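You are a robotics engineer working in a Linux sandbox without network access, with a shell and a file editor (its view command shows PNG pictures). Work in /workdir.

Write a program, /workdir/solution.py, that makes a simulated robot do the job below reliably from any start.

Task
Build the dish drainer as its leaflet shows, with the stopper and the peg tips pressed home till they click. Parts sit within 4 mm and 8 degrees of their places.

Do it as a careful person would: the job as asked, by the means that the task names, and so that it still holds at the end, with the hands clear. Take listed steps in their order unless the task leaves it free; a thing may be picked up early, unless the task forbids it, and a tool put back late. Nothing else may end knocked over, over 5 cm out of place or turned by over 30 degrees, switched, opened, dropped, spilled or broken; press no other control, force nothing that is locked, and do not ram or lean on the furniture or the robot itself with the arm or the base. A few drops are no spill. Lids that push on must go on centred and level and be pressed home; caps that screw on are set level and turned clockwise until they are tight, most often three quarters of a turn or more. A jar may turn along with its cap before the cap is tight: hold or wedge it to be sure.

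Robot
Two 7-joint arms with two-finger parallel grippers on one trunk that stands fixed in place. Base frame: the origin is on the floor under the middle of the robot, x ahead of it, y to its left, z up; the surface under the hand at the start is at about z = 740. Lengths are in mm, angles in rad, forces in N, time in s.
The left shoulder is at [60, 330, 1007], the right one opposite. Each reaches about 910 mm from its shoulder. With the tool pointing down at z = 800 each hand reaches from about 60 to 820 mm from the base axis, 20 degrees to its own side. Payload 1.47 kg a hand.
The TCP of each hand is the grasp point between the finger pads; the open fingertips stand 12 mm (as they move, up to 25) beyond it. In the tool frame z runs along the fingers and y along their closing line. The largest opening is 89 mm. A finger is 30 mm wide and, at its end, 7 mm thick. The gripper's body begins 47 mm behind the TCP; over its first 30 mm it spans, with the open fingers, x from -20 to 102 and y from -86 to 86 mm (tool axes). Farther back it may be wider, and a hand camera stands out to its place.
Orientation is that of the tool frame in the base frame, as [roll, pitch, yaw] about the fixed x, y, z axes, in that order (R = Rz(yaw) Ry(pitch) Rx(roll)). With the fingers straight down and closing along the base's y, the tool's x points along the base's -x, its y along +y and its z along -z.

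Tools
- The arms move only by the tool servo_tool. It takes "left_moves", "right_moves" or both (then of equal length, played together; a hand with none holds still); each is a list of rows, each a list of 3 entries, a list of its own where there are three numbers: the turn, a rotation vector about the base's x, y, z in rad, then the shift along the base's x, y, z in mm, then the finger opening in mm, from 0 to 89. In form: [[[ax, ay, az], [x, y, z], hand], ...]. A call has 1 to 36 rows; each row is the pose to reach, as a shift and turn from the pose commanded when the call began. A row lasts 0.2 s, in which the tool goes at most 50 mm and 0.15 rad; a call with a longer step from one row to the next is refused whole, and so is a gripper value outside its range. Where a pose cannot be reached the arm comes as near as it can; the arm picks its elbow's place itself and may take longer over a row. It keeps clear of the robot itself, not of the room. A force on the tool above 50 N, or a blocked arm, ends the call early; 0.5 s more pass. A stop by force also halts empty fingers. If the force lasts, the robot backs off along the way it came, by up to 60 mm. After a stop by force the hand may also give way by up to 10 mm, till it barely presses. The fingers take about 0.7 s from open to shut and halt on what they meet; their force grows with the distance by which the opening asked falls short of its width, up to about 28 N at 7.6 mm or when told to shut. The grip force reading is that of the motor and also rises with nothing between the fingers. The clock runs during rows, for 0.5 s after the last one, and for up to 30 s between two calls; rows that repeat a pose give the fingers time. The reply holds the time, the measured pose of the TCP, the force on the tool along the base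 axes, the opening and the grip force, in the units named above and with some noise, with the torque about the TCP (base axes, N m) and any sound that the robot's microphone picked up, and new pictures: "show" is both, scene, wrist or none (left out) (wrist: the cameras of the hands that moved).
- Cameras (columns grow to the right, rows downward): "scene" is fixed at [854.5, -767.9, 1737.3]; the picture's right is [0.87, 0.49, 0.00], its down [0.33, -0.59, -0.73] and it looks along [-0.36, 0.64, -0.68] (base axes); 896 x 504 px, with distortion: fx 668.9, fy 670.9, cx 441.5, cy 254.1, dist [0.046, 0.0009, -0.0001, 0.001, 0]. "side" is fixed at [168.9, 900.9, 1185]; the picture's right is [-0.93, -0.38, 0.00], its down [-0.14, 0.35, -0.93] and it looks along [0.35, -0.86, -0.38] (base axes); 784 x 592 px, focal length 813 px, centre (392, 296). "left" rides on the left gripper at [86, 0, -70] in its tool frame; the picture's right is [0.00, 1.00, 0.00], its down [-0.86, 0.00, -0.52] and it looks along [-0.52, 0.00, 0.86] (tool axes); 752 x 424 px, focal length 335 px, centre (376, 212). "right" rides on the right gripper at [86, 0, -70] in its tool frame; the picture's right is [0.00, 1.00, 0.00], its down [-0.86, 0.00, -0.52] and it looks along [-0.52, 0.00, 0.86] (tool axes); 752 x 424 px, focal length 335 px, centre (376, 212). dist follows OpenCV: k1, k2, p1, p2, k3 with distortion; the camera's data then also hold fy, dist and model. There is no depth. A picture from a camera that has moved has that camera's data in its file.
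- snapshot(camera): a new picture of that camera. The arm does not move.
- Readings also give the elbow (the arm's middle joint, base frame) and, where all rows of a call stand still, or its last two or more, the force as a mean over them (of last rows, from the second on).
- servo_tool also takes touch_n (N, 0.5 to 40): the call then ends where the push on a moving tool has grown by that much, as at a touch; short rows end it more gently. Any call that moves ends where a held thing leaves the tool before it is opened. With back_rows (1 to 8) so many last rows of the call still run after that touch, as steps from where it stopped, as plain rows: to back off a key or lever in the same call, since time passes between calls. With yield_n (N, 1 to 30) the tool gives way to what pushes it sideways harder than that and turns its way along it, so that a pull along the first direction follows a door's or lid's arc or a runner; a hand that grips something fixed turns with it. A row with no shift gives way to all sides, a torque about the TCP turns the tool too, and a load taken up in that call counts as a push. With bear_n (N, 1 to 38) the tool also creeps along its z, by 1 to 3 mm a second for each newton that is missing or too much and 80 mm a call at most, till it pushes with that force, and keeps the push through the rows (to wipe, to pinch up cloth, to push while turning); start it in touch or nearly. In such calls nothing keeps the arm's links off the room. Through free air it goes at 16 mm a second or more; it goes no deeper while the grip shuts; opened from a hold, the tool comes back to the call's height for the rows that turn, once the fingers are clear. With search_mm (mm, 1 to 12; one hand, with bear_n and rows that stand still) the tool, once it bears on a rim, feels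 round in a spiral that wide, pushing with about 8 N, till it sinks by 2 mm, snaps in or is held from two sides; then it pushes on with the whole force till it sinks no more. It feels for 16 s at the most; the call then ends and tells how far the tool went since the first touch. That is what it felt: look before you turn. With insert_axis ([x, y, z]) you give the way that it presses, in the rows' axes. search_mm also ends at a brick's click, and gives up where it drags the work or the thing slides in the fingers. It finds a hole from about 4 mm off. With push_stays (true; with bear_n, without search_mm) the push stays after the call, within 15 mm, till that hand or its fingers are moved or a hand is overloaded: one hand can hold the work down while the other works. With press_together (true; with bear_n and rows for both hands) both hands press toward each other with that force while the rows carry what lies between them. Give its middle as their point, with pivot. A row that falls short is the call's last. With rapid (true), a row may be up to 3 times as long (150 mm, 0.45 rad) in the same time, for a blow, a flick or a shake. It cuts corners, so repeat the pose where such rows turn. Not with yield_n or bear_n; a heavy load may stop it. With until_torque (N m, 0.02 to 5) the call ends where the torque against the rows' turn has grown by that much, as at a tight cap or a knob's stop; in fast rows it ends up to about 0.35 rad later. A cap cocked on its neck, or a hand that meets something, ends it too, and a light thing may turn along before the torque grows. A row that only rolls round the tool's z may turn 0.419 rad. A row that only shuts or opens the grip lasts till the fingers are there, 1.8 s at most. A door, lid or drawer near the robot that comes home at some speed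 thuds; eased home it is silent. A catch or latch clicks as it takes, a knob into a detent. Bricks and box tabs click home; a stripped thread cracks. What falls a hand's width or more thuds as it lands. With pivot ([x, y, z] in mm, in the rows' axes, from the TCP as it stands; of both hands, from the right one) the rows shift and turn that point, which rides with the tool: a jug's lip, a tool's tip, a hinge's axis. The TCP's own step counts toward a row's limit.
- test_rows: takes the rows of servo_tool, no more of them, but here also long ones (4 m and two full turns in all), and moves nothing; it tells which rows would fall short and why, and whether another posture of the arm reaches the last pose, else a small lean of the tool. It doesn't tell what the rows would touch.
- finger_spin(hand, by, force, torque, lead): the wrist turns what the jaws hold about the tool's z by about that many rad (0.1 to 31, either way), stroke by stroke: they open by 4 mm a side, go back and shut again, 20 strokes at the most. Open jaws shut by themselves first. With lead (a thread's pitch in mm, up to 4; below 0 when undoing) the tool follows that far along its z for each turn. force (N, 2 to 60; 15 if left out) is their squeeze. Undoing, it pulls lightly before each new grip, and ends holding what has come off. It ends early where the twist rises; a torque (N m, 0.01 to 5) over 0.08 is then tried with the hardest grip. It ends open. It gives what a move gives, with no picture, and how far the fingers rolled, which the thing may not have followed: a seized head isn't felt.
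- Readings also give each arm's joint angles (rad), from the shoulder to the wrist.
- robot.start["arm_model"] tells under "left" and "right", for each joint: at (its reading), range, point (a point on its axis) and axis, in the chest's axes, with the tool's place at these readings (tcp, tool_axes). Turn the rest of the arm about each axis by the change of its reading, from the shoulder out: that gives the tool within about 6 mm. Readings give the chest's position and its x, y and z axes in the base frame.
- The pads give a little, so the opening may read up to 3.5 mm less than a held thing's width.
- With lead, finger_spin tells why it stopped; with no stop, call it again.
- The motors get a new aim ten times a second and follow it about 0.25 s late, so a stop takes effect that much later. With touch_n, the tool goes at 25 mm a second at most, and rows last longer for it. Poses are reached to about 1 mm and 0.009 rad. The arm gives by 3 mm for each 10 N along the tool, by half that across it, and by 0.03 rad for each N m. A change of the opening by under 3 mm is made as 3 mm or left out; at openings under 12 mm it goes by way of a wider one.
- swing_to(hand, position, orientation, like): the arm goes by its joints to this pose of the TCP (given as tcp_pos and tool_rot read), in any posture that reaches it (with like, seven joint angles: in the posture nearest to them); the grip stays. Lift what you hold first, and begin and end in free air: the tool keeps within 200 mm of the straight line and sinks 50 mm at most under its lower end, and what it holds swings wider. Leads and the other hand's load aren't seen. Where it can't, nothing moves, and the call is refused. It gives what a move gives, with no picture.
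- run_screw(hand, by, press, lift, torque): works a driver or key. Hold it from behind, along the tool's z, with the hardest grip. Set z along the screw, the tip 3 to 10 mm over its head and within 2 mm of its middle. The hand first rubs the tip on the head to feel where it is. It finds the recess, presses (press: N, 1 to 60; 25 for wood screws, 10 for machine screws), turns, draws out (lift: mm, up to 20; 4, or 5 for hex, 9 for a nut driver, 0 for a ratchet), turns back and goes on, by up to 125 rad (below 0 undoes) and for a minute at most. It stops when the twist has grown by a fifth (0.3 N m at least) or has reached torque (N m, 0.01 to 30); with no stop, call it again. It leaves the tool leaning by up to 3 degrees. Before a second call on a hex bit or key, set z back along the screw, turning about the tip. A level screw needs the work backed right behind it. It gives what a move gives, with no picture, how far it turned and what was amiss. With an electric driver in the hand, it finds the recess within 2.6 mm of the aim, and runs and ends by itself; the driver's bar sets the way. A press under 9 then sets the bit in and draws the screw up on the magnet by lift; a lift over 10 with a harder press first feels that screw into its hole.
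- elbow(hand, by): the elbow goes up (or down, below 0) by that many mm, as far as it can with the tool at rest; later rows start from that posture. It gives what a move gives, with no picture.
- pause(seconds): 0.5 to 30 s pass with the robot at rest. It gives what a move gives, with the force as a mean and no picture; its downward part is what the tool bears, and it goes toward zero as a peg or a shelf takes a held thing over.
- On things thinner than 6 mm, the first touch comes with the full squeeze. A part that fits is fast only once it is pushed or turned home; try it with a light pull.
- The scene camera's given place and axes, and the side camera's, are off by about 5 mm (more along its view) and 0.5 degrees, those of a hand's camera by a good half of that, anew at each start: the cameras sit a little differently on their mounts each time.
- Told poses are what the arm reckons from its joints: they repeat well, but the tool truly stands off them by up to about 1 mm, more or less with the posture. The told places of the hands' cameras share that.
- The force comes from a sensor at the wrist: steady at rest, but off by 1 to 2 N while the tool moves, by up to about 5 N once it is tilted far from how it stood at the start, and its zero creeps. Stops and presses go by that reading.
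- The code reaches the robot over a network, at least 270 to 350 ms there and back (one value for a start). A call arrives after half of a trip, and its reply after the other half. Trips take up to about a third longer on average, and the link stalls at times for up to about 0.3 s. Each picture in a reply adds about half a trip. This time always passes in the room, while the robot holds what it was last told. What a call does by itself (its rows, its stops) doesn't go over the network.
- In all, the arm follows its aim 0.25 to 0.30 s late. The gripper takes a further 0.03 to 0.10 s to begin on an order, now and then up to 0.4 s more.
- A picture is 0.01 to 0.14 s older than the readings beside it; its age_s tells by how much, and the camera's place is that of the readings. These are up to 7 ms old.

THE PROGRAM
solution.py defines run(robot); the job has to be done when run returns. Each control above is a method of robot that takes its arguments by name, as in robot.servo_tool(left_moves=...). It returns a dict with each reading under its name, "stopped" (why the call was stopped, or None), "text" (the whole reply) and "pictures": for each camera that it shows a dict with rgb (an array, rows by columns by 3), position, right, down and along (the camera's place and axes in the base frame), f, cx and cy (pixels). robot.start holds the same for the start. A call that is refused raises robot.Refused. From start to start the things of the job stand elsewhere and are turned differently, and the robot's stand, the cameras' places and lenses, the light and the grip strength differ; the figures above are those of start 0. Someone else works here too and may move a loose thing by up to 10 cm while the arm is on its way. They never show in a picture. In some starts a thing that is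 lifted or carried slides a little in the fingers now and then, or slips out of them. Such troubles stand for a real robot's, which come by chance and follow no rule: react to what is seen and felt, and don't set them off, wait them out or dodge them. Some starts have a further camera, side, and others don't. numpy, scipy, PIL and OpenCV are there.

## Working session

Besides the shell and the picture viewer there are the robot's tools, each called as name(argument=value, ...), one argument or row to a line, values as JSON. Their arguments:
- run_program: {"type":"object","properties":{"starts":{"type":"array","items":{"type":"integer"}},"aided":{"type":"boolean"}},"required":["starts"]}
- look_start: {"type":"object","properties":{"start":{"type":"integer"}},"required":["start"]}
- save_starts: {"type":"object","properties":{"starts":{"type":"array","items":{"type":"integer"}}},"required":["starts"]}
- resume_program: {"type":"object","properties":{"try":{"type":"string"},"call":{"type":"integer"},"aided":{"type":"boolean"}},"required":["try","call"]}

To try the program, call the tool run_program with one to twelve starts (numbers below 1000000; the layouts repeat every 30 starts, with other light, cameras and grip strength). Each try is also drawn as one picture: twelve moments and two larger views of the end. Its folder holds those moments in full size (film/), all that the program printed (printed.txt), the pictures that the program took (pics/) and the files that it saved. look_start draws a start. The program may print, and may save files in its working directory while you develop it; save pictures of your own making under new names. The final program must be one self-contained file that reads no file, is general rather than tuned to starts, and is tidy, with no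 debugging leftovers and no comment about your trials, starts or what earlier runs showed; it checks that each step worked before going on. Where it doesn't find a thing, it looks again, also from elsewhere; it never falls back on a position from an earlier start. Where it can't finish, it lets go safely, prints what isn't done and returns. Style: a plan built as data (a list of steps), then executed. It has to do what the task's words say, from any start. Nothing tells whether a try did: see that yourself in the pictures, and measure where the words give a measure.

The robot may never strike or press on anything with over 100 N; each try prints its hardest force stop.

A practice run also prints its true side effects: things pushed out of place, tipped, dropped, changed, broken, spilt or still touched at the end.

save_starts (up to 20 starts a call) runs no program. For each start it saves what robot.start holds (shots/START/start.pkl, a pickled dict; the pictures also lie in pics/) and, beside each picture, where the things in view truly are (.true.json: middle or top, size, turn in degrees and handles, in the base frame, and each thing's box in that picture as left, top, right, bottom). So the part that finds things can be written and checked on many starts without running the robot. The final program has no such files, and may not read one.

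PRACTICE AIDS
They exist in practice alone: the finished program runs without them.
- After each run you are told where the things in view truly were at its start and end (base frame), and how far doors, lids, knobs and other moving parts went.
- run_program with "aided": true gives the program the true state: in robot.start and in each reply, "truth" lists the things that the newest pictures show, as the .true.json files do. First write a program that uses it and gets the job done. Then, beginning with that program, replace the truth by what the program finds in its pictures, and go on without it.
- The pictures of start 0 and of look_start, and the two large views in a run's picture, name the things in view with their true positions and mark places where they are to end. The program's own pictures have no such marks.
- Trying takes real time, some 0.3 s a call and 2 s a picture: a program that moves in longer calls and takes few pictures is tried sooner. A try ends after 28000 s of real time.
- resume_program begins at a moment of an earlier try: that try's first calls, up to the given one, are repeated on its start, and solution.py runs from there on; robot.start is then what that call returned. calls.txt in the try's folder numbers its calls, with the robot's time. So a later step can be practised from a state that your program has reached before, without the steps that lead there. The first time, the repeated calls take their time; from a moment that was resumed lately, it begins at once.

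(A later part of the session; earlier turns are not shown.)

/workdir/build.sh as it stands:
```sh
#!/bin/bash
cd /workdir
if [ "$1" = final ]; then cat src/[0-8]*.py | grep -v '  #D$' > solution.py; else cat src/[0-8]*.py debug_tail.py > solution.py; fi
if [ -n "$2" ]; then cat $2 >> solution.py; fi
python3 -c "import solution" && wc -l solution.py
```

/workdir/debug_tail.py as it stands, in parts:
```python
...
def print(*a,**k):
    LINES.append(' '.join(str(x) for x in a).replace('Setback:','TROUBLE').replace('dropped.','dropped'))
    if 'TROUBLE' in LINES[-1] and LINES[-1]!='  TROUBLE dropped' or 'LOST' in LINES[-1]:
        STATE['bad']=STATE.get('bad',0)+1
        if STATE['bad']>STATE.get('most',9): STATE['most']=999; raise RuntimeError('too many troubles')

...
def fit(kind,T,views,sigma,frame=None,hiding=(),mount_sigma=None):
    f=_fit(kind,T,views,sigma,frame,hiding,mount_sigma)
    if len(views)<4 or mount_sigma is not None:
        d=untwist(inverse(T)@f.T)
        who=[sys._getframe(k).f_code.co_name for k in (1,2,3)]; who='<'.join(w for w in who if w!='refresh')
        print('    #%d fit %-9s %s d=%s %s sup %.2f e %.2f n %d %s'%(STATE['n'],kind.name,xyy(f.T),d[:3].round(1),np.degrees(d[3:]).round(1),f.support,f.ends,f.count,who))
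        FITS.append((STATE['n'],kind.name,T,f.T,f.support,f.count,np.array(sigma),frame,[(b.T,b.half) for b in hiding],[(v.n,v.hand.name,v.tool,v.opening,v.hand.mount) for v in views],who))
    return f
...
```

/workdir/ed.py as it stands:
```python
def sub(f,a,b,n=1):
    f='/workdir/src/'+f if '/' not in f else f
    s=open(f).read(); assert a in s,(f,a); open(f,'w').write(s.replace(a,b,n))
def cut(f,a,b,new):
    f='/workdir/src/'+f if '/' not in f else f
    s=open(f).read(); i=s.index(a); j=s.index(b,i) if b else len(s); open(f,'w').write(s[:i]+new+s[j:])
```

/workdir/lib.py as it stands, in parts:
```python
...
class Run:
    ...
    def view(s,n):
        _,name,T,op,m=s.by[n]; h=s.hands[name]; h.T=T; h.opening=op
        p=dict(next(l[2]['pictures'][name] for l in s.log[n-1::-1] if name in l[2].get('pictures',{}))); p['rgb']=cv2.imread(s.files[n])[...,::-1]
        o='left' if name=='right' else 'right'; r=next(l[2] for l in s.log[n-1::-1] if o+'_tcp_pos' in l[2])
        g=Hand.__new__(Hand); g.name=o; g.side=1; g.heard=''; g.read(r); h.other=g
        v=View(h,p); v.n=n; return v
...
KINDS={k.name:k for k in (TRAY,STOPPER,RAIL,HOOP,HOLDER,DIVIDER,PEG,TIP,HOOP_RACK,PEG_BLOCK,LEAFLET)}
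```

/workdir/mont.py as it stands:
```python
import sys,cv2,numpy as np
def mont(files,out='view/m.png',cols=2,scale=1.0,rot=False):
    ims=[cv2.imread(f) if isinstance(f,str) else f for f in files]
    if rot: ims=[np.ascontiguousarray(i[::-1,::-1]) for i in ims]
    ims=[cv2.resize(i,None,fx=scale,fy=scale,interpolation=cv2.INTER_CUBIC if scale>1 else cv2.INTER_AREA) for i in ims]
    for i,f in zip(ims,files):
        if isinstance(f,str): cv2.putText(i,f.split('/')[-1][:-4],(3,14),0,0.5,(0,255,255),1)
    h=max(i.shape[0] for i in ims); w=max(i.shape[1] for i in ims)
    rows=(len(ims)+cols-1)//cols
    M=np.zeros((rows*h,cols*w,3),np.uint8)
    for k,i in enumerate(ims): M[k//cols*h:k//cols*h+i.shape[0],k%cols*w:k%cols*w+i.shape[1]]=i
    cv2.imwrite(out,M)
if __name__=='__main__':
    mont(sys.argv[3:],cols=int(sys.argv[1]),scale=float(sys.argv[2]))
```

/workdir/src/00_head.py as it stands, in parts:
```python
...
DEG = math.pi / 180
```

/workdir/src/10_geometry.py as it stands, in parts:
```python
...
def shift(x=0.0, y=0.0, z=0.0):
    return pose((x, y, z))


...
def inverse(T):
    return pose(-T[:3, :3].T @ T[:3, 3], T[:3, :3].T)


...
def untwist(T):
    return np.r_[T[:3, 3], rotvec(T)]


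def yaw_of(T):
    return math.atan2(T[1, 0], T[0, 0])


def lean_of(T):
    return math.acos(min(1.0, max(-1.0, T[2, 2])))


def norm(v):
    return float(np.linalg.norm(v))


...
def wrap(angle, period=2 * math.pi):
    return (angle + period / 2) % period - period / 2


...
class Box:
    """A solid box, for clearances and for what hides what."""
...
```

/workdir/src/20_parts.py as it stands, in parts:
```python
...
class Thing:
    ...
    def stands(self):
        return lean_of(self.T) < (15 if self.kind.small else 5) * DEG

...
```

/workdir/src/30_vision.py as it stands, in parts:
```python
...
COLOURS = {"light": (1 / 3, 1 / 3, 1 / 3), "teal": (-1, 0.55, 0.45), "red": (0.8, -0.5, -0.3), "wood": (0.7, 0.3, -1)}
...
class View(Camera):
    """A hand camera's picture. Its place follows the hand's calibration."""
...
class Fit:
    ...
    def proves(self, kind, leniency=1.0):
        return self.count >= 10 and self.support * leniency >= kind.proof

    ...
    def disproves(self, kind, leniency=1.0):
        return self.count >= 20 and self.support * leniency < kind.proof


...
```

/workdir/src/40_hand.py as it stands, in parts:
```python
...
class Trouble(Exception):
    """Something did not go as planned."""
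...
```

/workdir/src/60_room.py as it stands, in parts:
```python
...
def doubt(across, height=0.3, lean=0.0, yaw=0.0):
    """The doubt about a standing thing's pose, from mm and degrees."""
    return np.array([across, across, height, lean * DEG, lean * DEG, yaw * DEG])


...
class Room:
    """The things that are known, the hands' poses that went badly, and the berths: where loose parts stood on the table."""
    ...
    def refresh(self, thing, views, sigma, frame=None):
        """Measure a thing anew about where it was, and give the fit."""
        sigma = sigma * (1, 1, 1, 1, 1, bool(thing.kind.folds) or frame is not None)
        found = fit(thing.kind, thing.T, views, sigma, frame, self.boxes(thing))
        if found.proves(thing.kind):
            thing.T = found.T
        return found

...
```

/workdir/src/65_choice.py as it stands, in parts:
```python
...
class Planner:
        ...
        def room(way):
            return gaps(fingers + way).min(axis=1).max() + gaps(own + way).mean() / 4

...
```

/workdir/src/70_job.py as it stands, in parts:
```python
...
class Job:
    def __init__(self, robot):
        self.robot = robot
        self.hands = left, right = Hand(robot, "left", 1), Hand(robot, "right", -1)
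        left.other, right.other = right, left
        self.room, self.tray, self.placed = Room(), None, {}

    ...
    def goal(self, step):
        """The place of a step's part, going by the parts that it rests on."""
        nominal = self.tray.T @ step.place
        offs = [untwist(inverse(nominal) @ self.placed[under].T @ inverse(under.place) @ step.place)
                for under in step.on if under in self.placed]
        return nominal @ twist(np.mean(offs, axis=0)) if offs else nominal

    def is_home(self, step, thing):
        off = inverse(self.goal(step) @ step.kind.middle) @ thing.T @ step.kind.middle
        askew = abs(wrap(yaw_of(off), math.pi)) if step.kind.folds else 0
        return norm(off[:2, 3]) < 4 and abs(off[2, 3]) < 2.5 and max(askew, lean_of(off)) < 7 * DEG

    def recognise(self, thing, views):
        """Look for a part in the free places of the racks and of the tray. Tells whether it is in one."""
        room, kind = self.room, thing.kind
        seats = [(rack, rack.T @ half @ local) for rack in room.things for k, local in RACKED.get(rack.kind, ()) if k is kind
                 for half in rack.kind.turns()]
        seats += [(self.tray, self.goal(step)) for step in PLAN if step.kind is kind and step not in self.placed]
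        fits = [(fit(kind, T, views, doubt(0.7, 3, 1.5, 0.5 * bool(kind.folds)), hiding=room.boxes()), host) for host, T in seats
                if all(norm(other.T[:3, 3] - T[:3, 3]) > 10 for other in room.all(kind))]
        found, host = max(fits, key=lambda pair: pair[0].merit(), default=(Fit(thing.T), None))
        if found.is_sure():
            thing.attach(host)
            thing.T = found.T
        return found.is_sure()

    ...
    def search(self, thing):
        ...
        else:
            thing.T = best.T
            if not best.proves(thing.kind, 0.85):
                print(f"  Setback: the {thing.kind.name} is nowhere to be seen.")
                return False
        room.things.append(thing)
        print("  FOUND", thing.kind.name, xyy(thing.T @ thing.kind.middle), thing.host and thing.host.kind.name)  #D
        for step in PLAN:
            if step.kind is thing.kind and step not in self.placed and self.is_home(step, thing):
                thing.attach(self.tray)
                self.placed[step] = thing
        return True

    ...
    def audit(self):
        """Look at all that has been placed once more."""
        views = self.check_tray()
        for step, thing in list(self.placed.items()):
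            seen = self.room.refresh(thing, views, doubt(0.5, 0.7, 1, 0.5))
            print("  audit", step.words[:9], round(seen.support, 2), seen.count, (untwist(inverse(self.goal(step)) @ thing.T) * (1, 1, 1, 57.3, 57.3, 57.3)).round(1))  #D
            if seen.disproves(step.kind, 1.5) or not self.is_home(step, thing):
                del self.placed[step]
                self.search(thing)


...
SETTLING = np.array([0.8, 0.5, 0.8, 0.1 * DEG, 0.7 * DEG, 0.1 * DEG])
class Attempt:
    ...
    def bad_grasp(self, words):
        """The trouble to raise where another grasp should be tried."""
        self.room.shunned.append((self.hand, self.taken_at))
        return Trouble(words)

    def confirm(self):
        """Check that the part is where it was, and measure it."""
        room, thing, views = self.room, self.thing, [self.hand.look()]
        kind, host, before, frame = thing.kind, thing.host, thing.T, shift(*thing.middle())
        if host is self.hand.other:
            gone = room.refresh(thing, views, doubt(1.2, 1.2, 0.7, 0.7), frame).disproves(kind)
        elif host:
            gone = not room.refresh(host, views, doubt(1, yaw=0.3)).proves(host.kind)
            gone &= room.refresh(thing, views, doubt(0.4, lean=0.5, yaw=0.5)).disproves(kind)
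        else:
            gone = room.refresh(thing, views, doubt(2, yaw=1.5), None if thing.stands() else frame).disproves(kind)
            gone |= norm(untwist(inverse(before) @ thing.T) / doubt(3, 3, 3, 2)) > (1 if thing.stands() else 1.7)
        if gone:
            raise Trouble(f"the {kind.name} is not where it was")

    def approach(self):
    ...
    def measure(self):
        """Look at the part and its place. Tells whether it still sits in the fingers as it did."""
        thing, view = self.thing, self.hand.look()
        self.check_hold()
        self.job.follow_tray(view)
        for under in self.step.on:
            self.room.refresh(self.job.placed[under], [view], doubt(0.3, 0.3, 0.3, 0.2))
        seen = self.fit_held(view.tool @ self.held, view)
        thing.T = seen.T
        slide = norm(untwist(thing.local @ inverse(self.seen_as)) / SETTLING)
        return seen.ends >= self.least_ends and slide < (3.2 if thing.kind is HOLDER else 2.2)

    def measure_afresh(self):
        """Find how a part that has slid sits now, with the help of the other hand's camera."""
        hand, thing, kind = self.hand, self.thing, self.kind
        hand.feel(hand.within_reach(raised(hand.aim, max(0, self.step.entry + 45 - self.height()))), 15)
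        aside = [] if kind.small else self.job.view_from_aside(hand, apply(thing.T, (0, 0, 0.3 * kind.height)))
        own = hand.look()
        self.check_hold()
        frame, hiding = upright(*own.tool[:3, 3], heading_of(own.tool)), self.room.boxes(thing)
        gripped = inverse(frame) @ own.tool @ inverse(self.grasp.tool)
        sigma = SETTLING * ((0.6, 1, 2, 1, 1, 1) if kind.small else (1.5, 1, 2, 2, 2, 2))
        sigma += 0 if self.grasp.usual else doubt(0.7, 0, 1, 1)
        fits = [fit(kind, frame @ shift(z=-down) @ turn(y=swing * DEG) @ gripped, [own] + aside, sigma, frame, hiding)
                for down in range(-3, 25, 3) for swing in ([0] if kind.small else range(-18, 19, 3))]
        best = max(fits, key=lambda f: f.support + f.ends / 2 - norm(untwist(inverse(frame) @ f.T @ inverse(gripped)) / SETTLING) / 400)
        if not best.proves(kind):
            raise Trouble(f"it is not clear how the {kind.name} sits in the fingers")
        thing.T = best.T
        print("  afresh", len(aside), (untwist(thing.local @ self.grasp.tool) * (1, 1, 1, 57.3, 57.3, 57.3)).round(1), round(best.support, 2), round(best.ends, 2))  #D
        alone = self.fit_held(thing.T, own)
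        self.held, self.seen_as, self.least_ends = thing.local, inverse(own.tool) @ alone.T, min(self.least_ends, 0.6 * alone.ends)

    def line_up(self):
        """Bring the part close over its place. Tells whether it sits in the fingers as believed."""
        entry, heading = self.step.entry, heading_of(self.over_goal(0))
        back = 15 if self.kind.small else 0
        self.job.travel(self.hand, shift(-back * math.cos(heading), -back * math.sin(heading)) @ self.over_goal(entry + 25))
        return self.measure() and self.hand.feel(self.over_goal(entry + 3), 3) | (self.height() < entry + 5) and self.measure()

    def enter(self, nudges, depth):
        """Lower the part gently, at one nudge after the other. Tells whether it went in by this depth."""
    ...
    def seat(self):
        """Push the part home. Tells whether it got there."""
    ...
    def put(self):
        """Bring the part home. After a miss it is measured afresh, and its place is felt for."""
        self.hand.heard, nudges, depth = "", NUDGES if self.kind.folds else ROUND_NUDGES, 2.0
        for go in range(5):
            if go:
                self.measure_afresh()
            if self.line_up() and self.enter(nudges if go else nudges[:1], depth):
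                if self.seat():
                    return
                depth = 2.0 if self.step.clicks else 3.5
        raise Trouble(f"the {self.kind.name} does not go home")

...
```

View /workdir/view/m.png

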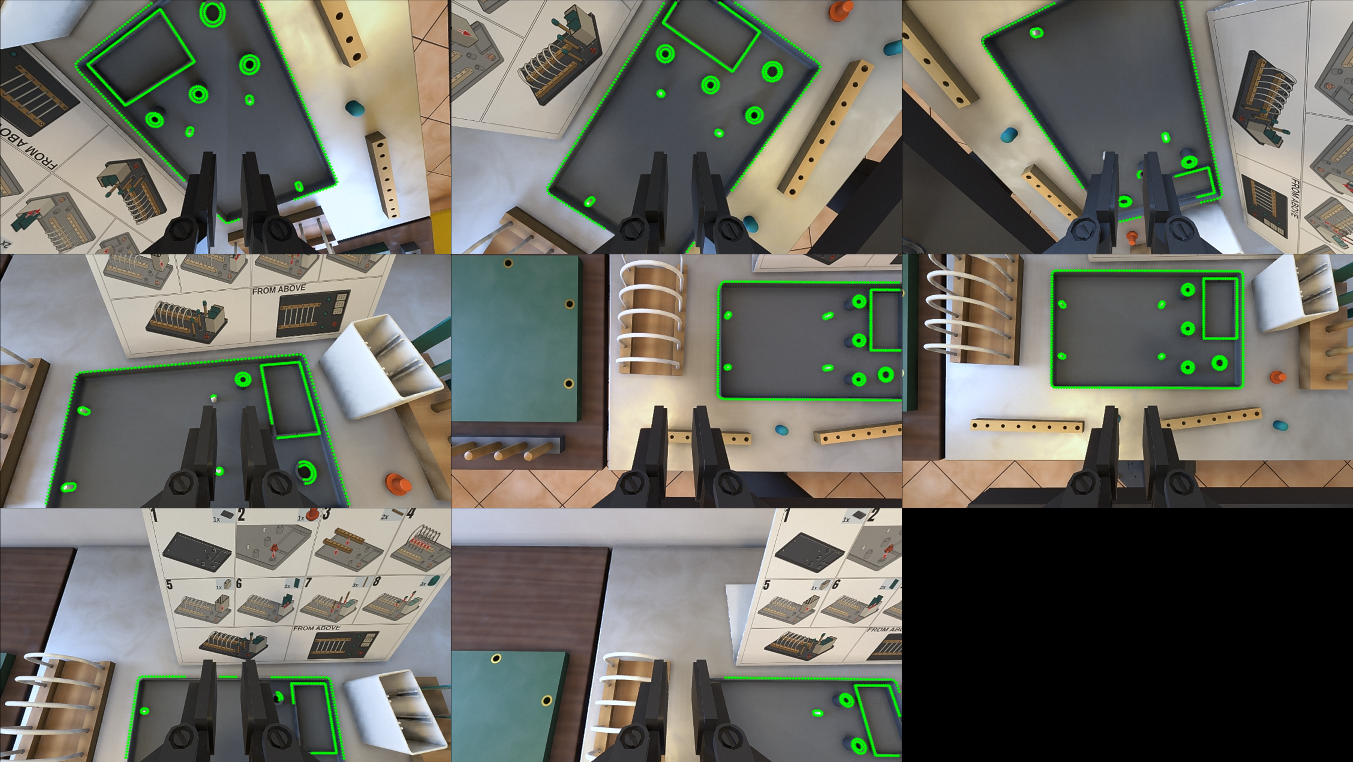

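```bash
cd /workdir; f=runs/040_start41/out.txt; sed -n '984,1400p' $f | grep -v 'fit .* \(measure_afresh\|measure_odd\|settle\|sightings\|recognise\|fullness\)\|<listcomp>\|<genexpr><[a-eg-z]' | head -34 | sed 's/  */ /g; s/<.*//' | cut -c1-150; grep -A400 '^cutlery' runs/040_start40/out.txt | grep -v 'fit .* \(measure_afresh\|measure_odd\|settle\|sightings\|recognise\|fullness\)\|<listcomp>\|<genexpr><[a-eg-z]\|probe' | head -38 | sed 's/  */ /g; s/<.*//' | cut -c1-150
```

```text
divider 1 in the holder
 pick left usual [ 0. 0. 114.5 0. 180. ] 2.6 -90 
 #862 fit tray [499.7 113.4 741.6 -89.7 0.2] d=[ 1.9 -0.4 -0.3] [ 0. 0. -0.] sup 0.66 e 0.76 n 585 confirm
 #862 fit divider [525.5 -27.4 749. -89.6 0.6] d=[-0. 0.2 -0. ] [-0.6 -0. -0. ] sup 0.87 e 0.00 n 69 confirm
 #865 fit tray [500.6 114. 740. -89.8 0.2] d=[-0.6 0.9 -1.6] [ 0. 0. -0.1] sup 0.70 e 0.73 n 417 confirm
 #865 fit divider [526.1 -26.9 747.4 -90. 0.4] d=[-0. -0.1 -0. ] [ 0.2 -0.1 -0.3] sup 0.67 e 0.00 n 92 confirm
 gripped 2.9 [ 0. -1.2 2.5]
 #872 fit tray [499.9 114.2 740. -89.6 0.2] d=[-0.2 -0.7 -0. ] [-0. 0. 0.2] sup 0.74 e 0.75 n 521 follow_tray
 #872 fit holder [543.7 -25.7 746.5 0.4 1.1] d=[ 0. 0.4 -0.1] [0.2 0. 0. ] sup 0.85 e 0.88 n 313 measure
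 #872 fit divider [562.1 -24.9 872. -89.7 1. ] d=[-1.3 0.6 0. ] [0.3 0.3 0.1] sup 0.70 e 0.00 n 89 
 #872 fit divider [562.3 -27.2 871.9 -89.8 1.7] d=[ 1. 0.8 -0. ] [ 0.2 -0.3 0. ] sup 0.71 e 0.39 n 91 
 #877 fit tray [501.2 113.6 740. -90.1 0.2] d=[0.6 1.3 0. ] [ 0. 0. -0.5] sup 0.80 e 0.80 n 236 view_from_aside
 afresh 1 [-2. -0.1 0.6 0.4 0.1 0. ] 0.84 0.82
 #881 fit divider [563. -24.6 891.8 -89.8 1.6] d=[-0. 0.1 0.1] [ 0. -0. 0.] sup 0.73 e 0.00 n 87 
 #881 fit divider [563. -24.7 891.8 -89.8 1.6] d=[0. 0.1 0.1] [ 0. -0. 0.] sup 0.73 e 0.01 n 87 
 #885 fit tray [500. 114.1 740. -89.5 0.2] d=[ 0.1 0.1 -0. ] [-0. 0. 0.1] sup 0.74 e 0.71 n 575 follow_tray
 #885 fit holder [544. -25.3 746.5 0.6 0.9] d=[ 0. 0.4 -0. ] [ 0.3 -0. 0.1] sup 0.89 e 0.91 n 313 measure
 #885 fit divider [562.8 -27.1 871.5 -89.8 1.9] d=[ 1.8 0.2 -0.1] [ 0.1 -0.8 0. ] sup 0.76 e 0.47 n 89 
 #885 fit divider [562.8 -27.1 871.5 -89.8 1.8] d=[ 1.9 0.2 -0.1] [ 0. -0.7 0. ] sup 0.76 e 0.54 n 89 
 #891 fit tray [501. 113.6 739.9 -90.1 0.2] d=[ 0.6 1. -0. ] [ 0. 0. -0.6] sup 0.77 e 0.73 n 265 view_from_aside
 afresh 1 [-2. -0. -0.4 0.3 -0.3 -0. ] 0.82 0.74
 #895 fit divider [561.8 -23. 893. -89.4 0.4] d=[-0.2 0.2 0.1] [0.1 0. 0. ] sup 0.73 e 0.00 n 86 
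 #895 fit divider [561.8 -23.3 893. -89.4 0.4] d=[0. 0.2 0.1] [ 0.1 -0. 0. ] sup 0.73 e 0.00 n 87 
 #899 fit tray [499.5 114.1 739.9 -89.5 0.2] d=[ 0. -0.4 -0. ] [-0. 0. -0.] sup 0.72 e 0.70 n 557 follow_tray
 #899 fit holder [543.4 -25. 746.5 0.5 0.6] d=[-0. 0.5 0. ] [ 0.3 0. -0. ] sup 0.92 e 0.93 n 314 measure
 #899 fit divider [562.3 -24.2 872. -89.4 0.7] d=[-0.4 0.2 0.1] [0.1 0.1 0. ] sup 0.79 e 0.01 n 86 
 #899 fit divider [562.4 -24.6 872. -89.4 0.8] d=[-0.1 0.3 0.1] [0.1 0. 0. ] sup 0.79 e 0.00 n 87 
 #905 fit tray [501. 113.7 740. -90.1 0.2] d=[0.3 1.5 0. ] [ 0. 0. -0.5] sup 0.76 e 0.74 n 232 view_from_aside
cutlery holder in its seat
 pick right usual [ -1.1 0. 93.9 0. 170. ] 2.0 -2 
 #717 fit holder [ 627.4 -182.5 739. -2.3 0. ] d=[-0.6 0.2 -0.2] [-0. -0. -0.] sup 0.86 e 0.92 n 545 confirm
 #720 fit holder [ 627.2 -182.5 739.3 -2.3 0. ] d=[-0.2 0. 0.3] [ 0. -0. 0.] sup 0.74 e 0.92 n 451 confirm
 gripped 56.0 [ 0.1 0.3 -0.1]
 #727 fit tray [552.2 64.7 741.9 -89.8 0.1] d=[ 1.2 -0.7 -0.1] [-0. 0. -0.1] sup 0.78 e 0.77 n 179 follow_tray
 #727 fit holder [596.2 -74.6 781.5 0.4 0.6] d=[ 0.2 -0.1 0.1] [-0. -0.4 0.1] sup 0.69 e 0.93 n 453 
 #727 fit holder [596.2 -74.7 781.6 0.4 0.6] d=[ 0.2 -0.1 0.2] [-0. -0.3 0.2] sup 0.70 e 0.94 n 449 
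 #729 fit tray [552.6 63.8 741.9 -89.7 0.1] d=[ 0.9 0.4 -0. ] [-0. 0. 0.1] sup 0.74 e 0.70 n 171 follow_tray
 #729 fit holder [594.4 -76. 759. 0.2 0.2] d=[ 0.3 -0.1 0.1] [-0. -0.4 0.1] sup 0.70 e 0.93 n 453 
 #729 fit holder [594.4 -76. 759.1 0.3 0.2] d=[ 0.2 -0.2 0.2] [-0. -0.3 0.1] sup 0.71 e 0.94 n 449 
 touch at 6.6 [0.2 0.3 0.5] [1.1 0.3]
 pressed to 5.4 [-2.4 -0.5 10.4] 
 pressed to 4.4 [-4.5 -1.4 13.9] 
 #741 fit tray [550.5 62.6 742. -89.9 0.1] d=[ 1.2 -2.1 0.2] [ 0. -0. -0.2] sup 0.86 e 0.88 n 101 view_from_aside
 afresh 1 [-0.6 0.2 -0.6 -0. 1.4 -0.1] 0.62 0.76
 #747 fit holder [596.4 -76.9 791.4 0.3 1.1] d=[-0.1 -0. -0.1] [-0. 0. 0.] sup 0.70 e 0.95 n 448 
 #747 fit holder [596.4 -76.9 791.4 0.3 1.1] d=[-0.1 -0. -0.1] [-0. 0. 0.] sup 0.70 e 0.95 n 448 
 #752 fit tray [552.3 64. 741.9 -89.8 0.1] d=[-0.2 -0.2 -0. ] [-0. 0. -0.1] sup 0.75 e 0.71 n 190 follow_tray
 #752 fit holder [595.4 -76.1 781.6 0.3 0.2] d=[-0.1 -0. -0.1] [-0. 0. -0.] sup 0.71 e 0.95 n 448 
 #752 fit holder [595.4 -76.1 781.6 0.3 0.2] d=[-0.1 -0. -0.1] [-0. 0. -0.] sup 0.71 e 0.95 n 448 
 #754 fit tray [552.6 63.8 741.9 -89.5 0.1] d=[ 0.3 0.2 -0. ] [-0. 0. 0.2] sup 0.73 e 0.67 n 172 follow_tray
 #754 fit holder [595.6 -75.6 759.2 0.3 0.2] d=[-0.1 -0. -0.1] [-0. 0. -0.] sup 0.72 e 0.96 n 447 
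 #754 fit holder [595.6 -75.6 759.2 0.3 0.2] d=[-0.1 -0. -0.1] [-0. 0. -0.] sup 0.72 e 0.96 n 447 
 #804 fit tray [551.4 67.2 741.2 -89.6 0.1] d=[-3.5 -1.1 -0.7] [ 0. 0. -0.1] sup 0.88 e 0.88 n 229 view_from_aside
 afresh 1 [-0.7 0.2 -0.6 -0.1 1.4 -0. ] 0.72 0.92
 #808 fit holder [595.5 -76.2 801.4 1.3 0.1] d=[ 0. -0. 0.] [-0. -0. -0.] sup 0.70 e 0.95 n 446 
 #808 fit holder [595.5 -76.2 801.4 1.3 0.1] d=[ 0. -0. 0.] [-0. -0. -0.] sup 0.70 e 0.95 n 446 
 #812 fit tray [552.3 64.8 741.1 -89.8 0.1] d=[ 2.5 0.8 -0.1] [-0. 0. -0.2] sup 0.77 e 0.73 n 190 follow_tray
 #812 fit holder [594.3 -72.9 780.5 0.7 0.2] d=[ 0. -0. 0.] [ 0. -0. -0.] sup 0.71 e 0.96 n 447 
 #812 fit holder [594.3 -72.9 780.5 0.7 0.2] d=[ 0. -0. 0.] [ 0. -0. -0.] sup 0.71 e 0.96 n 446 
 #814 fit tray [552.2 64.2 741. -89.8 0.1] d=[ 0.6 -0.1 -0.1] [-0. 0. -0.] sup 0.78 e 0.74 n 175 follow_tray
 #814 fit holder [594.8 -76.4 758. 0.2 0.2] d=[0. 0. 0.] [ 0. -0. -0.] sup 0.72 e 0.96 n 446 
 #814 fit holder [594.8 -76.4 758. 0.2 0.2] d=[ 0. -0. 0.] [ 0. -0. 0.] sup 0.71 e 0.96 n 446 
 touch at -1.4 [-0.3 -0.1 -0.5] [0.1 0.4]
 #820 fit holder [595.1 -76. 744.3 0.2 0.2] d=[ 0.3 0.1 -1.4] [-0.2 -0.1 -0.1] sup 0.86 e 0.93 n 535 let_go
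 rests [ 0.3 0.1 -1.4] [-0.2 -0.1 -0.1] 0.86
divider 1 in the holder
```

```bash
cd /workdir; cat > t31.py <<'E'
from lib import *
import collections
G=[1.0]
def channel(self,colour):
    if colour not in self.cache:
        rgb=self.rgb
        if colour=='teal' and G[0]!=1:
            rgb=rgb*(170/(rgb.mean(axis=-1,keepdims=True)+G[0])) if G[0]>1 else 255*(rgb/255)**G[0]
        image=cv2.GaussianBlur(np.float32(rgb)@np.float32(COLOURS[colour]),(0,0),0.7)
        grain=np.median(np.abs(image[::3,2:]-image[::3,:-2]))/2
        self.cache[colour]=image,max(2.5,5*float(grain))
    return self.cache[colour]
View.channel=channel
out=collections.defaultdict(list); rnd=np.random.default_rng(0)
for d in sys.argv[1:]:
  for dd in sorted(glob.glob('runs/'+d)):
    R=Run(dd); seen=set()
    for n,name,T,fT,sup,cnt,sigma,frame,hid,views,who in R.fits:
        w='held' if frame is not None and ('fit_held<measure' in who or who.startswith('measure<')) else 'confirm' if who.startswith('confirm<pick') else None
        if name not in('tip','divider') or not w or (n,name) in seen or sup<0.2 or len(seen)>16: continue
        seen.add((n,name))
        v=R.view(views[0][0]); v.hand.mount=views[0][4]; k=KINDS[name]; hiding=[Box(a,b) for a,b in hid]
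        res=[]; a=rnd.uniform(0,6.28); off=shift(30*math.cos(a),30*math.sin(a))
        for g in (1,0.6,60,30):
            G[0]=g; v.cache={}
            f=fit(k,T,[v],sigma,frame,hiding); ng=fit(k,off@T,[v],sigma,frame,hiding)
            res+=[f.support,f.ends,norm(f.T[:3,3]-fT[:3,3]),ng.support]
        out[name,w].append(res)
for k,r in out.items():
    r=np.array(r).reshape(len(r),-1,4); print(k,len(r))
    for i in range(r.shape[1]): print('  sup',np.percentile(r[:,i,0],[0,10,50]),'ends',np.percentile(r[:,i,1],[0,10,50]),'moved',np.percentile(r[:,i,2],[50,90,100]),'neg',np.percentile(r[:,i,3],[50,90,100]))
E
time python3 t31.py '038*' '039*' '040*'
```

```text
('divider', 'confirm') 37
  sup [0.56 0.66 0.85] ends [0.53 0.79 0.92] moved [0. 0. 0.] neg [0.03 0.41 0.55]
  sup [0.74 0.78 0.86] ends [0.48 0.8  0.91] moved [0.09 0.39 0.53] neg [0.03 0.47 0.55]
  sup [0.73 0.78 0.85] ends [0.44 0.76 0.92] moved [0.15 0.38 0.62] neg [0.05 0.46 0.56]
  sup [0.69 0.77 0.86] ends [0.4  0.76 0.92] moved [0.16 0.43 0.58] neg [0.07 0.47 0.61]
('divider', 'held') 95
  sup [0.82 0.87 0.94] ends [0.18 0.78 0.92] moved [0. 0. 0.] neg [0.05 0.13 0.76]
  sup [0.79 0.86 0.92] ends [0.13 0.86 0.93] moved [0.12 0.26 0.38] neg [0.05 0.1  0.77]
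  sup [0.78 0.86 0.91] ends [0.2  0.87 0.95] moved [0.17 0.36 0.66] neg [0.06 0.13 0.75]
  sup [0.76 0.84 0.9 ] ends [0.09 0.88 0.96] moved [0.24 0.47 2.28] neg [0.08 0.2  0.75]
('tip', 'confirm') 58
  sup [0.36 0.48 0.72] ends [0.39 0.61 0.83] moved [0. 0. 0.] neg [0.02 0.06 0.36]
  sup [0.57 0.71 0.86] ends [0.71 0.84 0.93] moved [0.17 0.61 1.03] neg [0.02 0.04 0.3 ]
  sup [0.53 0.7  0.86] ends [0.63 0.82 0.94] moved [0.13 0.58 1.07] neg [0.02 0.06 0.31]
  sup [0.59 0.76 0.89] ends [0.73 0.86 0.96] moved [0.15 0.66 1.02] neg [0.03 0.1  0.33]
('tip', 'held') 101
  sup [0.44 0.51 0.66] ends [0.51 0.6  0.75] moved [0. 0. 0.] neg [0.05 0.15 0.29]
  sup [0.29 0.45 0.66] ends [0.36 0.55 0.76] moved [0.25 0.43 1.31] neg [0.04 0.15 0.22]
  sup [0.23 0.49 0.66] ends [0.34 0.57 0.76] moved [0.23 0.38 1.25] neg [0.06 0.18 0.25]
  sup [0.34 0.49 0.68] ends [0.41 0.58 0.77] moved [0.26 0.44 1.91] neg [0.08 0.22 0.37]
real	1m26.845s
user	2m46.151s
sys	0m0.967s
```

```bash
cd /workdir; cat > e.py <<'E'
from ed import *
f='70_job.py'
sub(f,"self.room, self.tray, self.placed = Room(), None, {}","self.room, self.tray, self.placed, self.pressed_home = Room(), None, {}, set()")
cut(f,"    def is_home(self, step, thing):","    def recognise",'''    def is_home(self, step, thing, slack=0.0):
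        """Whether a part is at its place. One that has to click is there only once it has clicked."""
        off = inverse(self.goal(step) @ step.kind.middle) @ thing.T @ step.kind.middle
        askew = abs(wrap(yaw_of(off), math.pi)) if step.kind.folds else 0
        near = norm(off[:2, 3]) < 4 + slack and -6 < off[2, 3] < 2.5 + slack and max(askew, lean_of(off)) < 7 * DEG
        return near and (step in self.pressed_home or not step.clicks)

''')
sub(f,"step not in self.placed and self.is_home(step, thing):","step not in self.placed and self.is_home(step, thing, 1.5):")
sub(f,"if seen.disproves(step.kind, 1.5) or not self.is_home(step, thing):","if seen.disproves(step.kind, 2) or not self.is_home(step, thing, 2):")
sub(f,'''            gone = room.refresh(thing, views, doubt(2, yaw=1.5), None if thing.stands() else frame).disproves(kind)
            gone |= norm(untwist(inverse(before) @ thing.T) / doubt(3, 3, 3, 2)) > (1 if thing.stands() else 1.7)
        if gone:
            raise Trouble(f"the {kind.name} is not where it was")
''','''            seen = room.refresh(thing, views, doubt(2, yaw=1.5), None if thing.stands() else frame)
            gone = seen.disproves(kind, 1.7 if kind.small else 1) or norm(untwist(inverse(before) @ thing.T) / doubt(5, 5, 5, 3.5)) > 1
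        if gone:
            raise self.bad_grasp(f"the {kind.name} is not where it was")
''')
sub(f,"slide = norm(untwist(thing.local @ inverse(self.seen_as)) / SETTLING)","slide = norm((untwist(thing.local @ inverse(self.seen_as)) / SETTLING)[::2])")
sub(f,"        if not best.proves(kind):\n            raise Trouble(f\"it is not clear","        if not best.proves(kind, 1.4 if kind.small else 1):\n            raise Trouble(f\"it is not clear")
sub(f,'''            if self.line_up() and self.enter(nudges if go else nudges[:1], depth):
                if self.seat():
                    return
''','''            if (self.line_up() or go > 2) and self.enter(nudges if go else nudges[:1], depth):
                if self.seat():
                    return self.job.pressed_home.add(self.step)
''')
E
python3 e.py; ./build.sh; grep -n "def untwist" -A6 src/10_geometry.py
```

```text
2195 solution.py
45:def untwist(T):
46-    return np.r_[T[:3, 3], rotvec(T)]
47-
48-
49-def yaw_of(T):
50-    return math.atan2(T[1, 0], T[0, 0])
51-
```

```bash
cd /workdir; cat > e.py <<'E'
from ed import *
f='70_job.py'
sub(f,'''                    return self.job.pressed_home.add(self.step)
''','''                    self.job.pressed_home.add(self.step)
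                    return
''')
E
python3 e.py; ./build.sh
```

```text
2196 solution.py
```

run_program(
  starts=[39,41,42,43,44,45],
)

```text
start 39: the program ran to its end; ended at 3068 s after 1451 calls; force stops 0; side effects: none; picture: runs/041_start39/film.png
truly, at the start (base frame, mm): bamboo rail middle [333.0, 166.0, 750.0], turned 90.0 degrees; bamboo rail middle [265.0, 9.0, 750.0], turned -85.0 degrees; plate hoop middle [437.0, 303.0, 794.0], turned 4.0 degrees; plate hoop middle [473.0, 305.0, 794.0], turned 4.0 degrees; plate hoop middle [509.0, 308.0, 794.0], turned 4.0 degrees; plate hoop middle [545.0, 310.0, 794.0], turned 4.0 degrees; plate hoop middle [581.0, 312.0, 794.0], turned 4.0 degrees; plate hoop middle [617.0, 314.0, 794.0], turned 4.0 degrees; glass peg middle [476.0, -322.0, 801.0], turned 92.0 degrees; glass peg middle [431.0, -324.0, 801.0], turned 92.0 degrees; glass peg middle [386.0, -326.0, 801.0], turned 92.0 degrees; cream cutlery holder middle [590.0, -232.0, 790.0], turned 93.0 degrees; divider middle [520.0, -321.0, 800.0], turned -88.0 degrees; divider middle [565.0, -319.0, 800.0], turned -88.0 degrees; peg tip middle [345.0, -209.0, 750.0], turned -21.0 degrees; peg tip middle [346.0, -110.0, 750.0], turned 165.0 degrees
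truly, at the end (base frame, mm): bamboo rail middle [452.0, 82.0, 755.0], turned 90.0 degrees; bamboo rail middle [552.0, 82.0, 755.0], turned -90.0 degrees; plate hoop middle [503.0, 154.0, 795.0], turned 90.0 degrees; plate hoop middle [502.0, 126.0, 795.0], turned 90.0 degrees; plate hoop middle [502.0, 97.0, 795.0], turned 90.0 degrees; plate hoop middle [502.0, 68.0, 795.0], turned 90.0 degrees; plate hoop middle [502.0, 39.0, 795.0], turned 90.0 degrees; plate hoop middle [501.0, 10.0, 795.0], turned 90.0 degrees; glass peg middle [430.0, -60.0, 802.0], turned 120.0 degrees; glass peg middle [502.0, -59.0, 802.0], turned 150.0 degrees; glass peg middle [574.0, -60.0, 802.0], turned 147.0 degrees; cream cutlery holder middle [545.0, -125.0, 795.0], turned 90.0 degrees; divider middle [562.0, -125.0, 805.0], turned 90.0 degrees; divider middle [527.0, -126.0, 805.0], turned 90.0 degrees; peg tip middle [574.0, -60.0, 858.0], turned -55.0 degrees; peg tip middle [502.0, -59.0, 858.0], turned -136.0 degrees
RuntimeError('too many troubles') cpu 292.3 calls 1451 undone ['tip 3 on '] 10 troubles

start 41: the program ran to its end; ended at 1075 s after 579 calls; force stops 0; side effects: none; picture: runs/041_start41/film.png
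truly, at the start (base frame, mm): bamboo rail middle [319.0, 340.0, 750.0], turned 89.0 degrees; bamboo rail middle [331.0, 1.0, 750.0], turned -83.0 degrees; plate hoop middle [454.0, 424.0, 794.0], turned -2.0 degrees; plate hoop middle [490.0, 422.0, 794.0], turned -2.0 degrees; plate hoop middle [526.0, 421.0, 794.0], turned -2.0 degrees; plate hoop middle [562.0, 419.0, 794.0], turned -2.0 degrees; plate hoop middle [598.0, 418.0, 794.0], turned -2.0 degrees; plate hoop middle [634.0, 416.0, 794.0], turned -2.0 degrees; glass peg middle [502.0, -225.0, 801.0], turned 90.0 degrees; glass peg middle [457.0, -225.0, 801.0], turned 90.0 degrees; glass peg middle [412.0, -225.0, 801.0], turned 90.0 degrees; cream cutlery holder middle [557.0, -130.0, 790.0], turned -80.0 degrees; divider middle [546.0, -225.0, 800.0], turned -90.0 degrees; divider middle [591.0, -225.0, 800.0], turned -90.0 degrees; peg tip middle [332.0, 173.0, 750.0], turned -98.0 degrees; peg tip middle [319.0, -147.0, 750.0], turned 150.0 degrees
truly, at the end (base frame, mm): bamboo rail middle [552.0, 182.0, 755.0], turned 90.0 degrees; bamboo rail middle [452.0, 183.0, 755.0], turned -90.0 degrees; plate hoop middle [502.0, 255.0, 795.0], turned -90.0 degrees; plate hoop middle [502.0, 225.0, 795.0], turned -90.0 degrees; plate hoop middle [502.0, 196.0, 795.0], turned -90.0 degrees; plate hoop middle [501.0, 165.0, 795.0], turned -90.0 degrees; plate hoop middle [502.0, 136.0, 795.0], turned -90.0 degrees; plate hoop middle [501.0, 111.0, 795.0], turned -90.0 degrees; glass peg middle [430.0, 40.0, 802.0], turned 121.0 degrees; glass peg middle [502.0, 40.0, 802.0], turned 130.0 degrees; glass peg middle [574.0, 40.0, 802.0], turned 134.0 degrees; cream cutlery holder middle [545.0, -26.0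, 795.0], turned -90.0 degrees; divider middle [563.0, -26.0, 805.0], turned -90.0 degrees; divider middle [527.0, -26.0, 805.0], turned -90.0 degrees; peg tip middle [502.0, 40.0, 858.0], turned -59.0 degrees; peg tip middle [574.0, 40.0, 858.0], turned -151.0 degrees
 cpu 87.7 calls 579 undone [] 0 troubles

start 42: the program ran to its end; ended at 1114 s after 567 calls; force stops 0; side effects: none; picture: runs/041_start42/film.png
truly, at the start (base frame, mm): bamboo rail middle [440.0, 261.0, 750.0], turned 89.0 degrees; bamboo rail middle [431.0, -29.0, 750.0], turned -90.0 degrees; plate hoop middle [546.0, 377.0, 794.0], turned -3.0 degrees; plate hoop middle [582.0, 376.0, 794.0], turned -3.0 degrees; plate hoop middle [618.0, 374.0, 794.0], turned -3.0 degrees; plate hoop middle [654.0, 372.0, 794.0], turned -3.0 degrees; plate hoop middle [690.0, 370.0, 794.0], turned -3.0 degrees; plate hoop middle [726.0, 369.0, 794.0], turned -3.0 degrees; glass peg middle [551.0, -279.0, 801.0], turned 101.0 degrees; glass peg middle [507.0, -287.0, 801.0], turned 101.0 degrees; glass peg middle [463.0, -296.0, 801.0], turned 101.0 degrees; cream cutlery holder middle [648.0, -165.0, 790.0], turned -94.0 degrees; divider middle [594.0, -270.0, 800.0], turned -79.0 degrees; divider middle [638.0, -262.0, 800.0], turned -79.0 degrees; peg tip middle [380.0, -6.0, 750.0], turned -144.0 degrees; peg tip middle [393.0, -313.0, 750.0], turned -97.0 degrees
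truly, at the end (base frame, mm): bamboo rail middle [552.0, 133.0, 755.0], turned 90.0 degrees; bamboo rail middle [652.0, 132.0, 755.0], turned -90.0 degrees; plate hoop middle [602.0, 204.0, 795.0], turned -90.0 degrees; plate hoop middle [603.0, 176.0, 795.0], turned -90.0 degrees; plate hoop middle [602.0, 147.0, 795.0], turned -90.0 degrees; plate hoop middle [602.0, 118.0, 795.0], turned -90.0 degrees; plate hoop middle [603.0, 89.0, 795.0], turned -90.0 degrees; plate hoop middle [603.0, 60.0, 795.0], turned -90.0 degrees; glass peg middle [530.0, -10.0, 802.0], turned 124.0 degrees; glass peg middle [602.0, -10.0, 802.0], turned 154.0 degrees; glass peg middle [674.0, -10.0, 802.0], turned 168.0 degrees; cream cutlery holder middle [645.0, -76.0, 795.0], turned -90.0 degrees; divider middle [663.0, -76.0, 805.0], turned -90.0 degrees; divider middle [628.0, -76.0, 805.0], turned 90.0 degrees; peg tip middle [602.0, -10.0, 858.0], turned 176.0 degrees; peg tip middle [530.0, -10.0, 858.0], turned -92.0 degrees
 cpu 99.8 calls 567 undone [] 0 troubles

start 43: the program ran to its end; ended at 4120 s after 1890 calls; force stops 0; side effects: none; picture: runs/041_start43/film.png
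truly, at the start (base frame, mm): bamboo rail middle [245.0, 290.0, 750.0], turned -96.0 degrees; bamboo rail middle [259.0, -9.0, 750.0], turned -114.0 degrees; plate hoop middle [391.0, 392.0, 794.0], turned 1.0 degrees; plate hoop middle [427.0, 393.0, 794.0], turned 1.0 degrees; plate hoop middle [463.0, 393.0, 794.0], turned 1.0 degrees; plate hoop middle [499.0, 394.0, 794.0], turned 1.0 degrees; plate hoop middle [535.0, 394.0, 794.0], turned 1.0 degrees; plate hoop middle [571.0, 395.0, 794.0], turned 1.0 degrees; glass peg middle [454.0, -250.0, 801.0], turned 88.0 degrees; glass peg middle [409.0, -248.0, 801.0], turned 88.0 degrees; glass peg middle [364.0, -246.0, 801.0], turned 88.0 degrees; cream cutlery holder middle [498.0, -129.0, 790.0], turned -89.0 degrees; divider middle [497.0, -251.0, 800.0], turned -92.0 degrees; divider middle [542.0, -253.0, 800.0], turned -92.0 degrees; peg tip middle [258.0, -219.0, 750.0], turned -150.0 degrees; peg tip middle [233.0, -174.0, 750.0], turned 172.0 degrees
truly, at the end (base frame, mm): bamboo rail middle [501.0, 182.0, 755.0], turned -90.0 degrees; bamboo rail middle [401.0, 182.0, 755.0], turned -90.0 degrees; plate hoop middle [451.0, 254.0, 795.0], turned -90.0 degrees; plate hoop middle [450.0, 226.0, 795.0], turned -90.0 degrees; plate hoop middle [451.0, 196.0, 795.0], turned -90.0 degrees; plate hoop middle [450.0, 168.0, 795.0], turned -90.0 degrees; plate hoop middle [451.0, 139.0, 795.0], turned -90.0 degrees; plate hoop middle [450.0, 110.0, 795.0], turned -90.0 degrees; glass peg middle [380.0, 39.0, 802.0], turned 121.0 degrees; glass peg middle [452.0, 39.0, 802.0], turned 136.0 degrees; glass peg middle [524.0, 40.0, 802.0], turned 152.0 degrees; cream cutlery holder middle [495.0, -26.0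, 795.0], turned -90.0 degrees; divider middle [513.0, -26.0, 805.0], turned -89.0 degrees; divider middle [477.0, -26.0, 805.0], turned -90.0 degrees; peg tip middle [262.0, -14.0, 749.0], turned -59.0 degrees; peg tip middle [461.0, -17.0, 758.0], turned -64.0 degrees
RuntimeError('too many troubles') cpu 646.2 calls 1890 undone ['tip 2 on ', 'tip 3 on '] 10 troubles

start 44: the program ran to its end; ended at 1173 s after 593 calls; force stops 0; side effects: none; picture: runs/041_start44/film.png
truly, at the start (base frame, mm): bamboo rail middle [258.0, 177.0, 750.0], turned -100.0 degrees; bamboo rail middle [261.0, -70.0, 750.0], turned -115.0 degrees; plate hoop middle [372.0, 276.0, 794.0], turned 5.0 degrees; plate hoop middle [408.0, 279.0, 794.0], turned 5.0 degrees; plate hoop middle [444.0, 282.0, 794.0], turned 5.0 degrees; plate hoop middle [480.0, 285.0, 794.0], turned 5.0 degrees; plate hoop middle [516.0, 288.0, 794.0], turned 5.0 degrees; plate hoop middle [552.0, 291.0, 794.0], turned 5.0 degrees; glass peg middle [406.0, -346.0, 801.0], turned 81.0 degrees; glass peg middle [361.0, -339.0, 801.0], turned 81.0 degrees; glass peg middle [317.0, -332.0, 801.0], turned 81.0 degrees; cream cutlery holder middle [474.0, -238.0, 790.0], turned -103.0 degrees; divider middle [449.0, -352.0, 800.0], turned -99.0 degrees; divider middle [494.0, -359.0, 800.0], turned -99.0 degrees; peg tip middle [241.0, -279.0, 750.0], turned -138.0 degrees; peg tip middle [624.0, -191.0, 750.0], turned 58.0 degrees
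truly, at the end (base frame, mm): bamboo rail middle [502.0, 83.0, 755.0], turned -90.0 degrees; bamboo rail middle [402.0, 82.0, 755.0], turned -90.0 degrees; plate hoop middle [452.0, 153.0, 795.0], turned 91.0 degrees; plate hoop middle [453.0, 126.0, 795.0], turned 91.0 degrees; plate hoop middle [452.0, 97.0, 795.0], turned 91.0 degrees; plate hoop middle [453.0, 68.0, 795.0], turned 91.0 degrees; plate hoop middle [453.0, 39.0, 795.0], turned 91.0 degrees; plate hoop middle [453.0, 10.0, 795.0], turned 90.0 degrees; glass peg middle [380.0, -60.0, 802.0], turned 139.0 degrees; glass peg middle [452.0, -60.0, 802.0], turned 149.0 degrees; glass peg middle [524.0, -59.0, 802.0], turned 167.0 degrees; cream cutlery holder middle [495.0, -125.0, 795.0], turned -90.0 degrees; divider middle [513.0, -125.0, 805.0], turned -90.0 degrees; divider middle [478.0, -126.0, 805.0], turned -90.0 degrees; peg tip middle [524.0, -59.0, 858.0], turned -61.0 degrees; peg tip middle [452.0, -60.0, 858.0], turned 43.0 degrees
 cpu 109.0 calls 593 undone [] 0 troubles

start 45: the program ran to its end; ended at 1364 s after 682 calls; force stops 0; side effects: none; picture: runs/041_start45/film.png
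truly, at the start (base frame, mm): bamboo rail middle [358.0, 212.0, 750.0], turned 97.0 degrees; bamboo rail middle [396.0, -132.0, 750.0], turned -87.0 degrees; plate hoop middle [444.0, 230.0, 794.0], turned 4.0 degrees; plate hoop middle [480.0, 233.0, 794.0], turned 4.0 degrees; plate hoop middle [516.0, 236.0, 794.0], turned 4.0 degrees; plate hoop middle [552.0, 238.0, 794.0], turned 4.0 degrees; plate hoop middle [588.0, 241.0, 794.0], turned 4.0 degrees; plate hoop middle [623.0, 244.0, 794.0], turned 4.0 degrees; glass peg middle [552.0, -375.0, 801.0], turned 90.0 degrees; glass peg middle [507.0, -375.0, 801.0], turned 90.0 degrees; glass peg middle [462.0, -375.0, 801.0], turned 90.0 degrees; cream cutlery holder middle [756.0, -309.0, 790.0], turned 163.0 degrees; divider middle [596.0, -375.0, 800.0], turned -90.0 degrees; divider middle [641.0, -375.0, 800.0], turned -90.0 degrees; peg tip middle [402.0, -352.0, 750.0], turned -150.0 degrees; peg tip middle [426.0, -269.0, 750.0], turned 121.0 degrees
truly, at the end (base frame, mm): bamboo rail middle [502.0, 32.0, 755.0], turned 90.0 degrees; bamboo rail middle [602.0, 32.0, 755.0], turned -90.0 degrees; plate hoop middle [551.0, 105.0, 795.0], turned 90.0 degrees; plate hoop middle [551.0, 76.0, 795.0], turned 90.0 degrees; plate hoop middle [552.0, 47.0, 795.0], turned 90.0 degrees; plate hoop middle [552.0, 18.0, 795.0], turned 90.0 degrees; plate hoop middle [551.0, -11.0, 795.0], turned 90.0 degrees; plate hoop middle [552.0, -40.0, 795.0], turned 90.0 degrees; glass peg middle [480.0, -110.0, 802.0], turned 121.0 degrees; glass peg middle [552.0, -110.0, 802.0], turned 150.0 degrees; glass peg middle [624.0, -110.0, 802.0], turned 150.0 degrees; cream cutlery holder middle [595.0, -176.0, 795.0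], turned 90.0 degrees; divider middle [613.0, -177.0, 805.0], turned 90.0 degrees; divider middle [577.0, -177.0, 805.0], turned -90.0 degrees; peg tip middle [552.0, -110.0, 858.0], turned -150.0 degrees; peg tip middle [480.0, -110.0, 858.0], turned 106.0 degrees
 cpu 126.2 calls 682 undone [] 2 troubles
```

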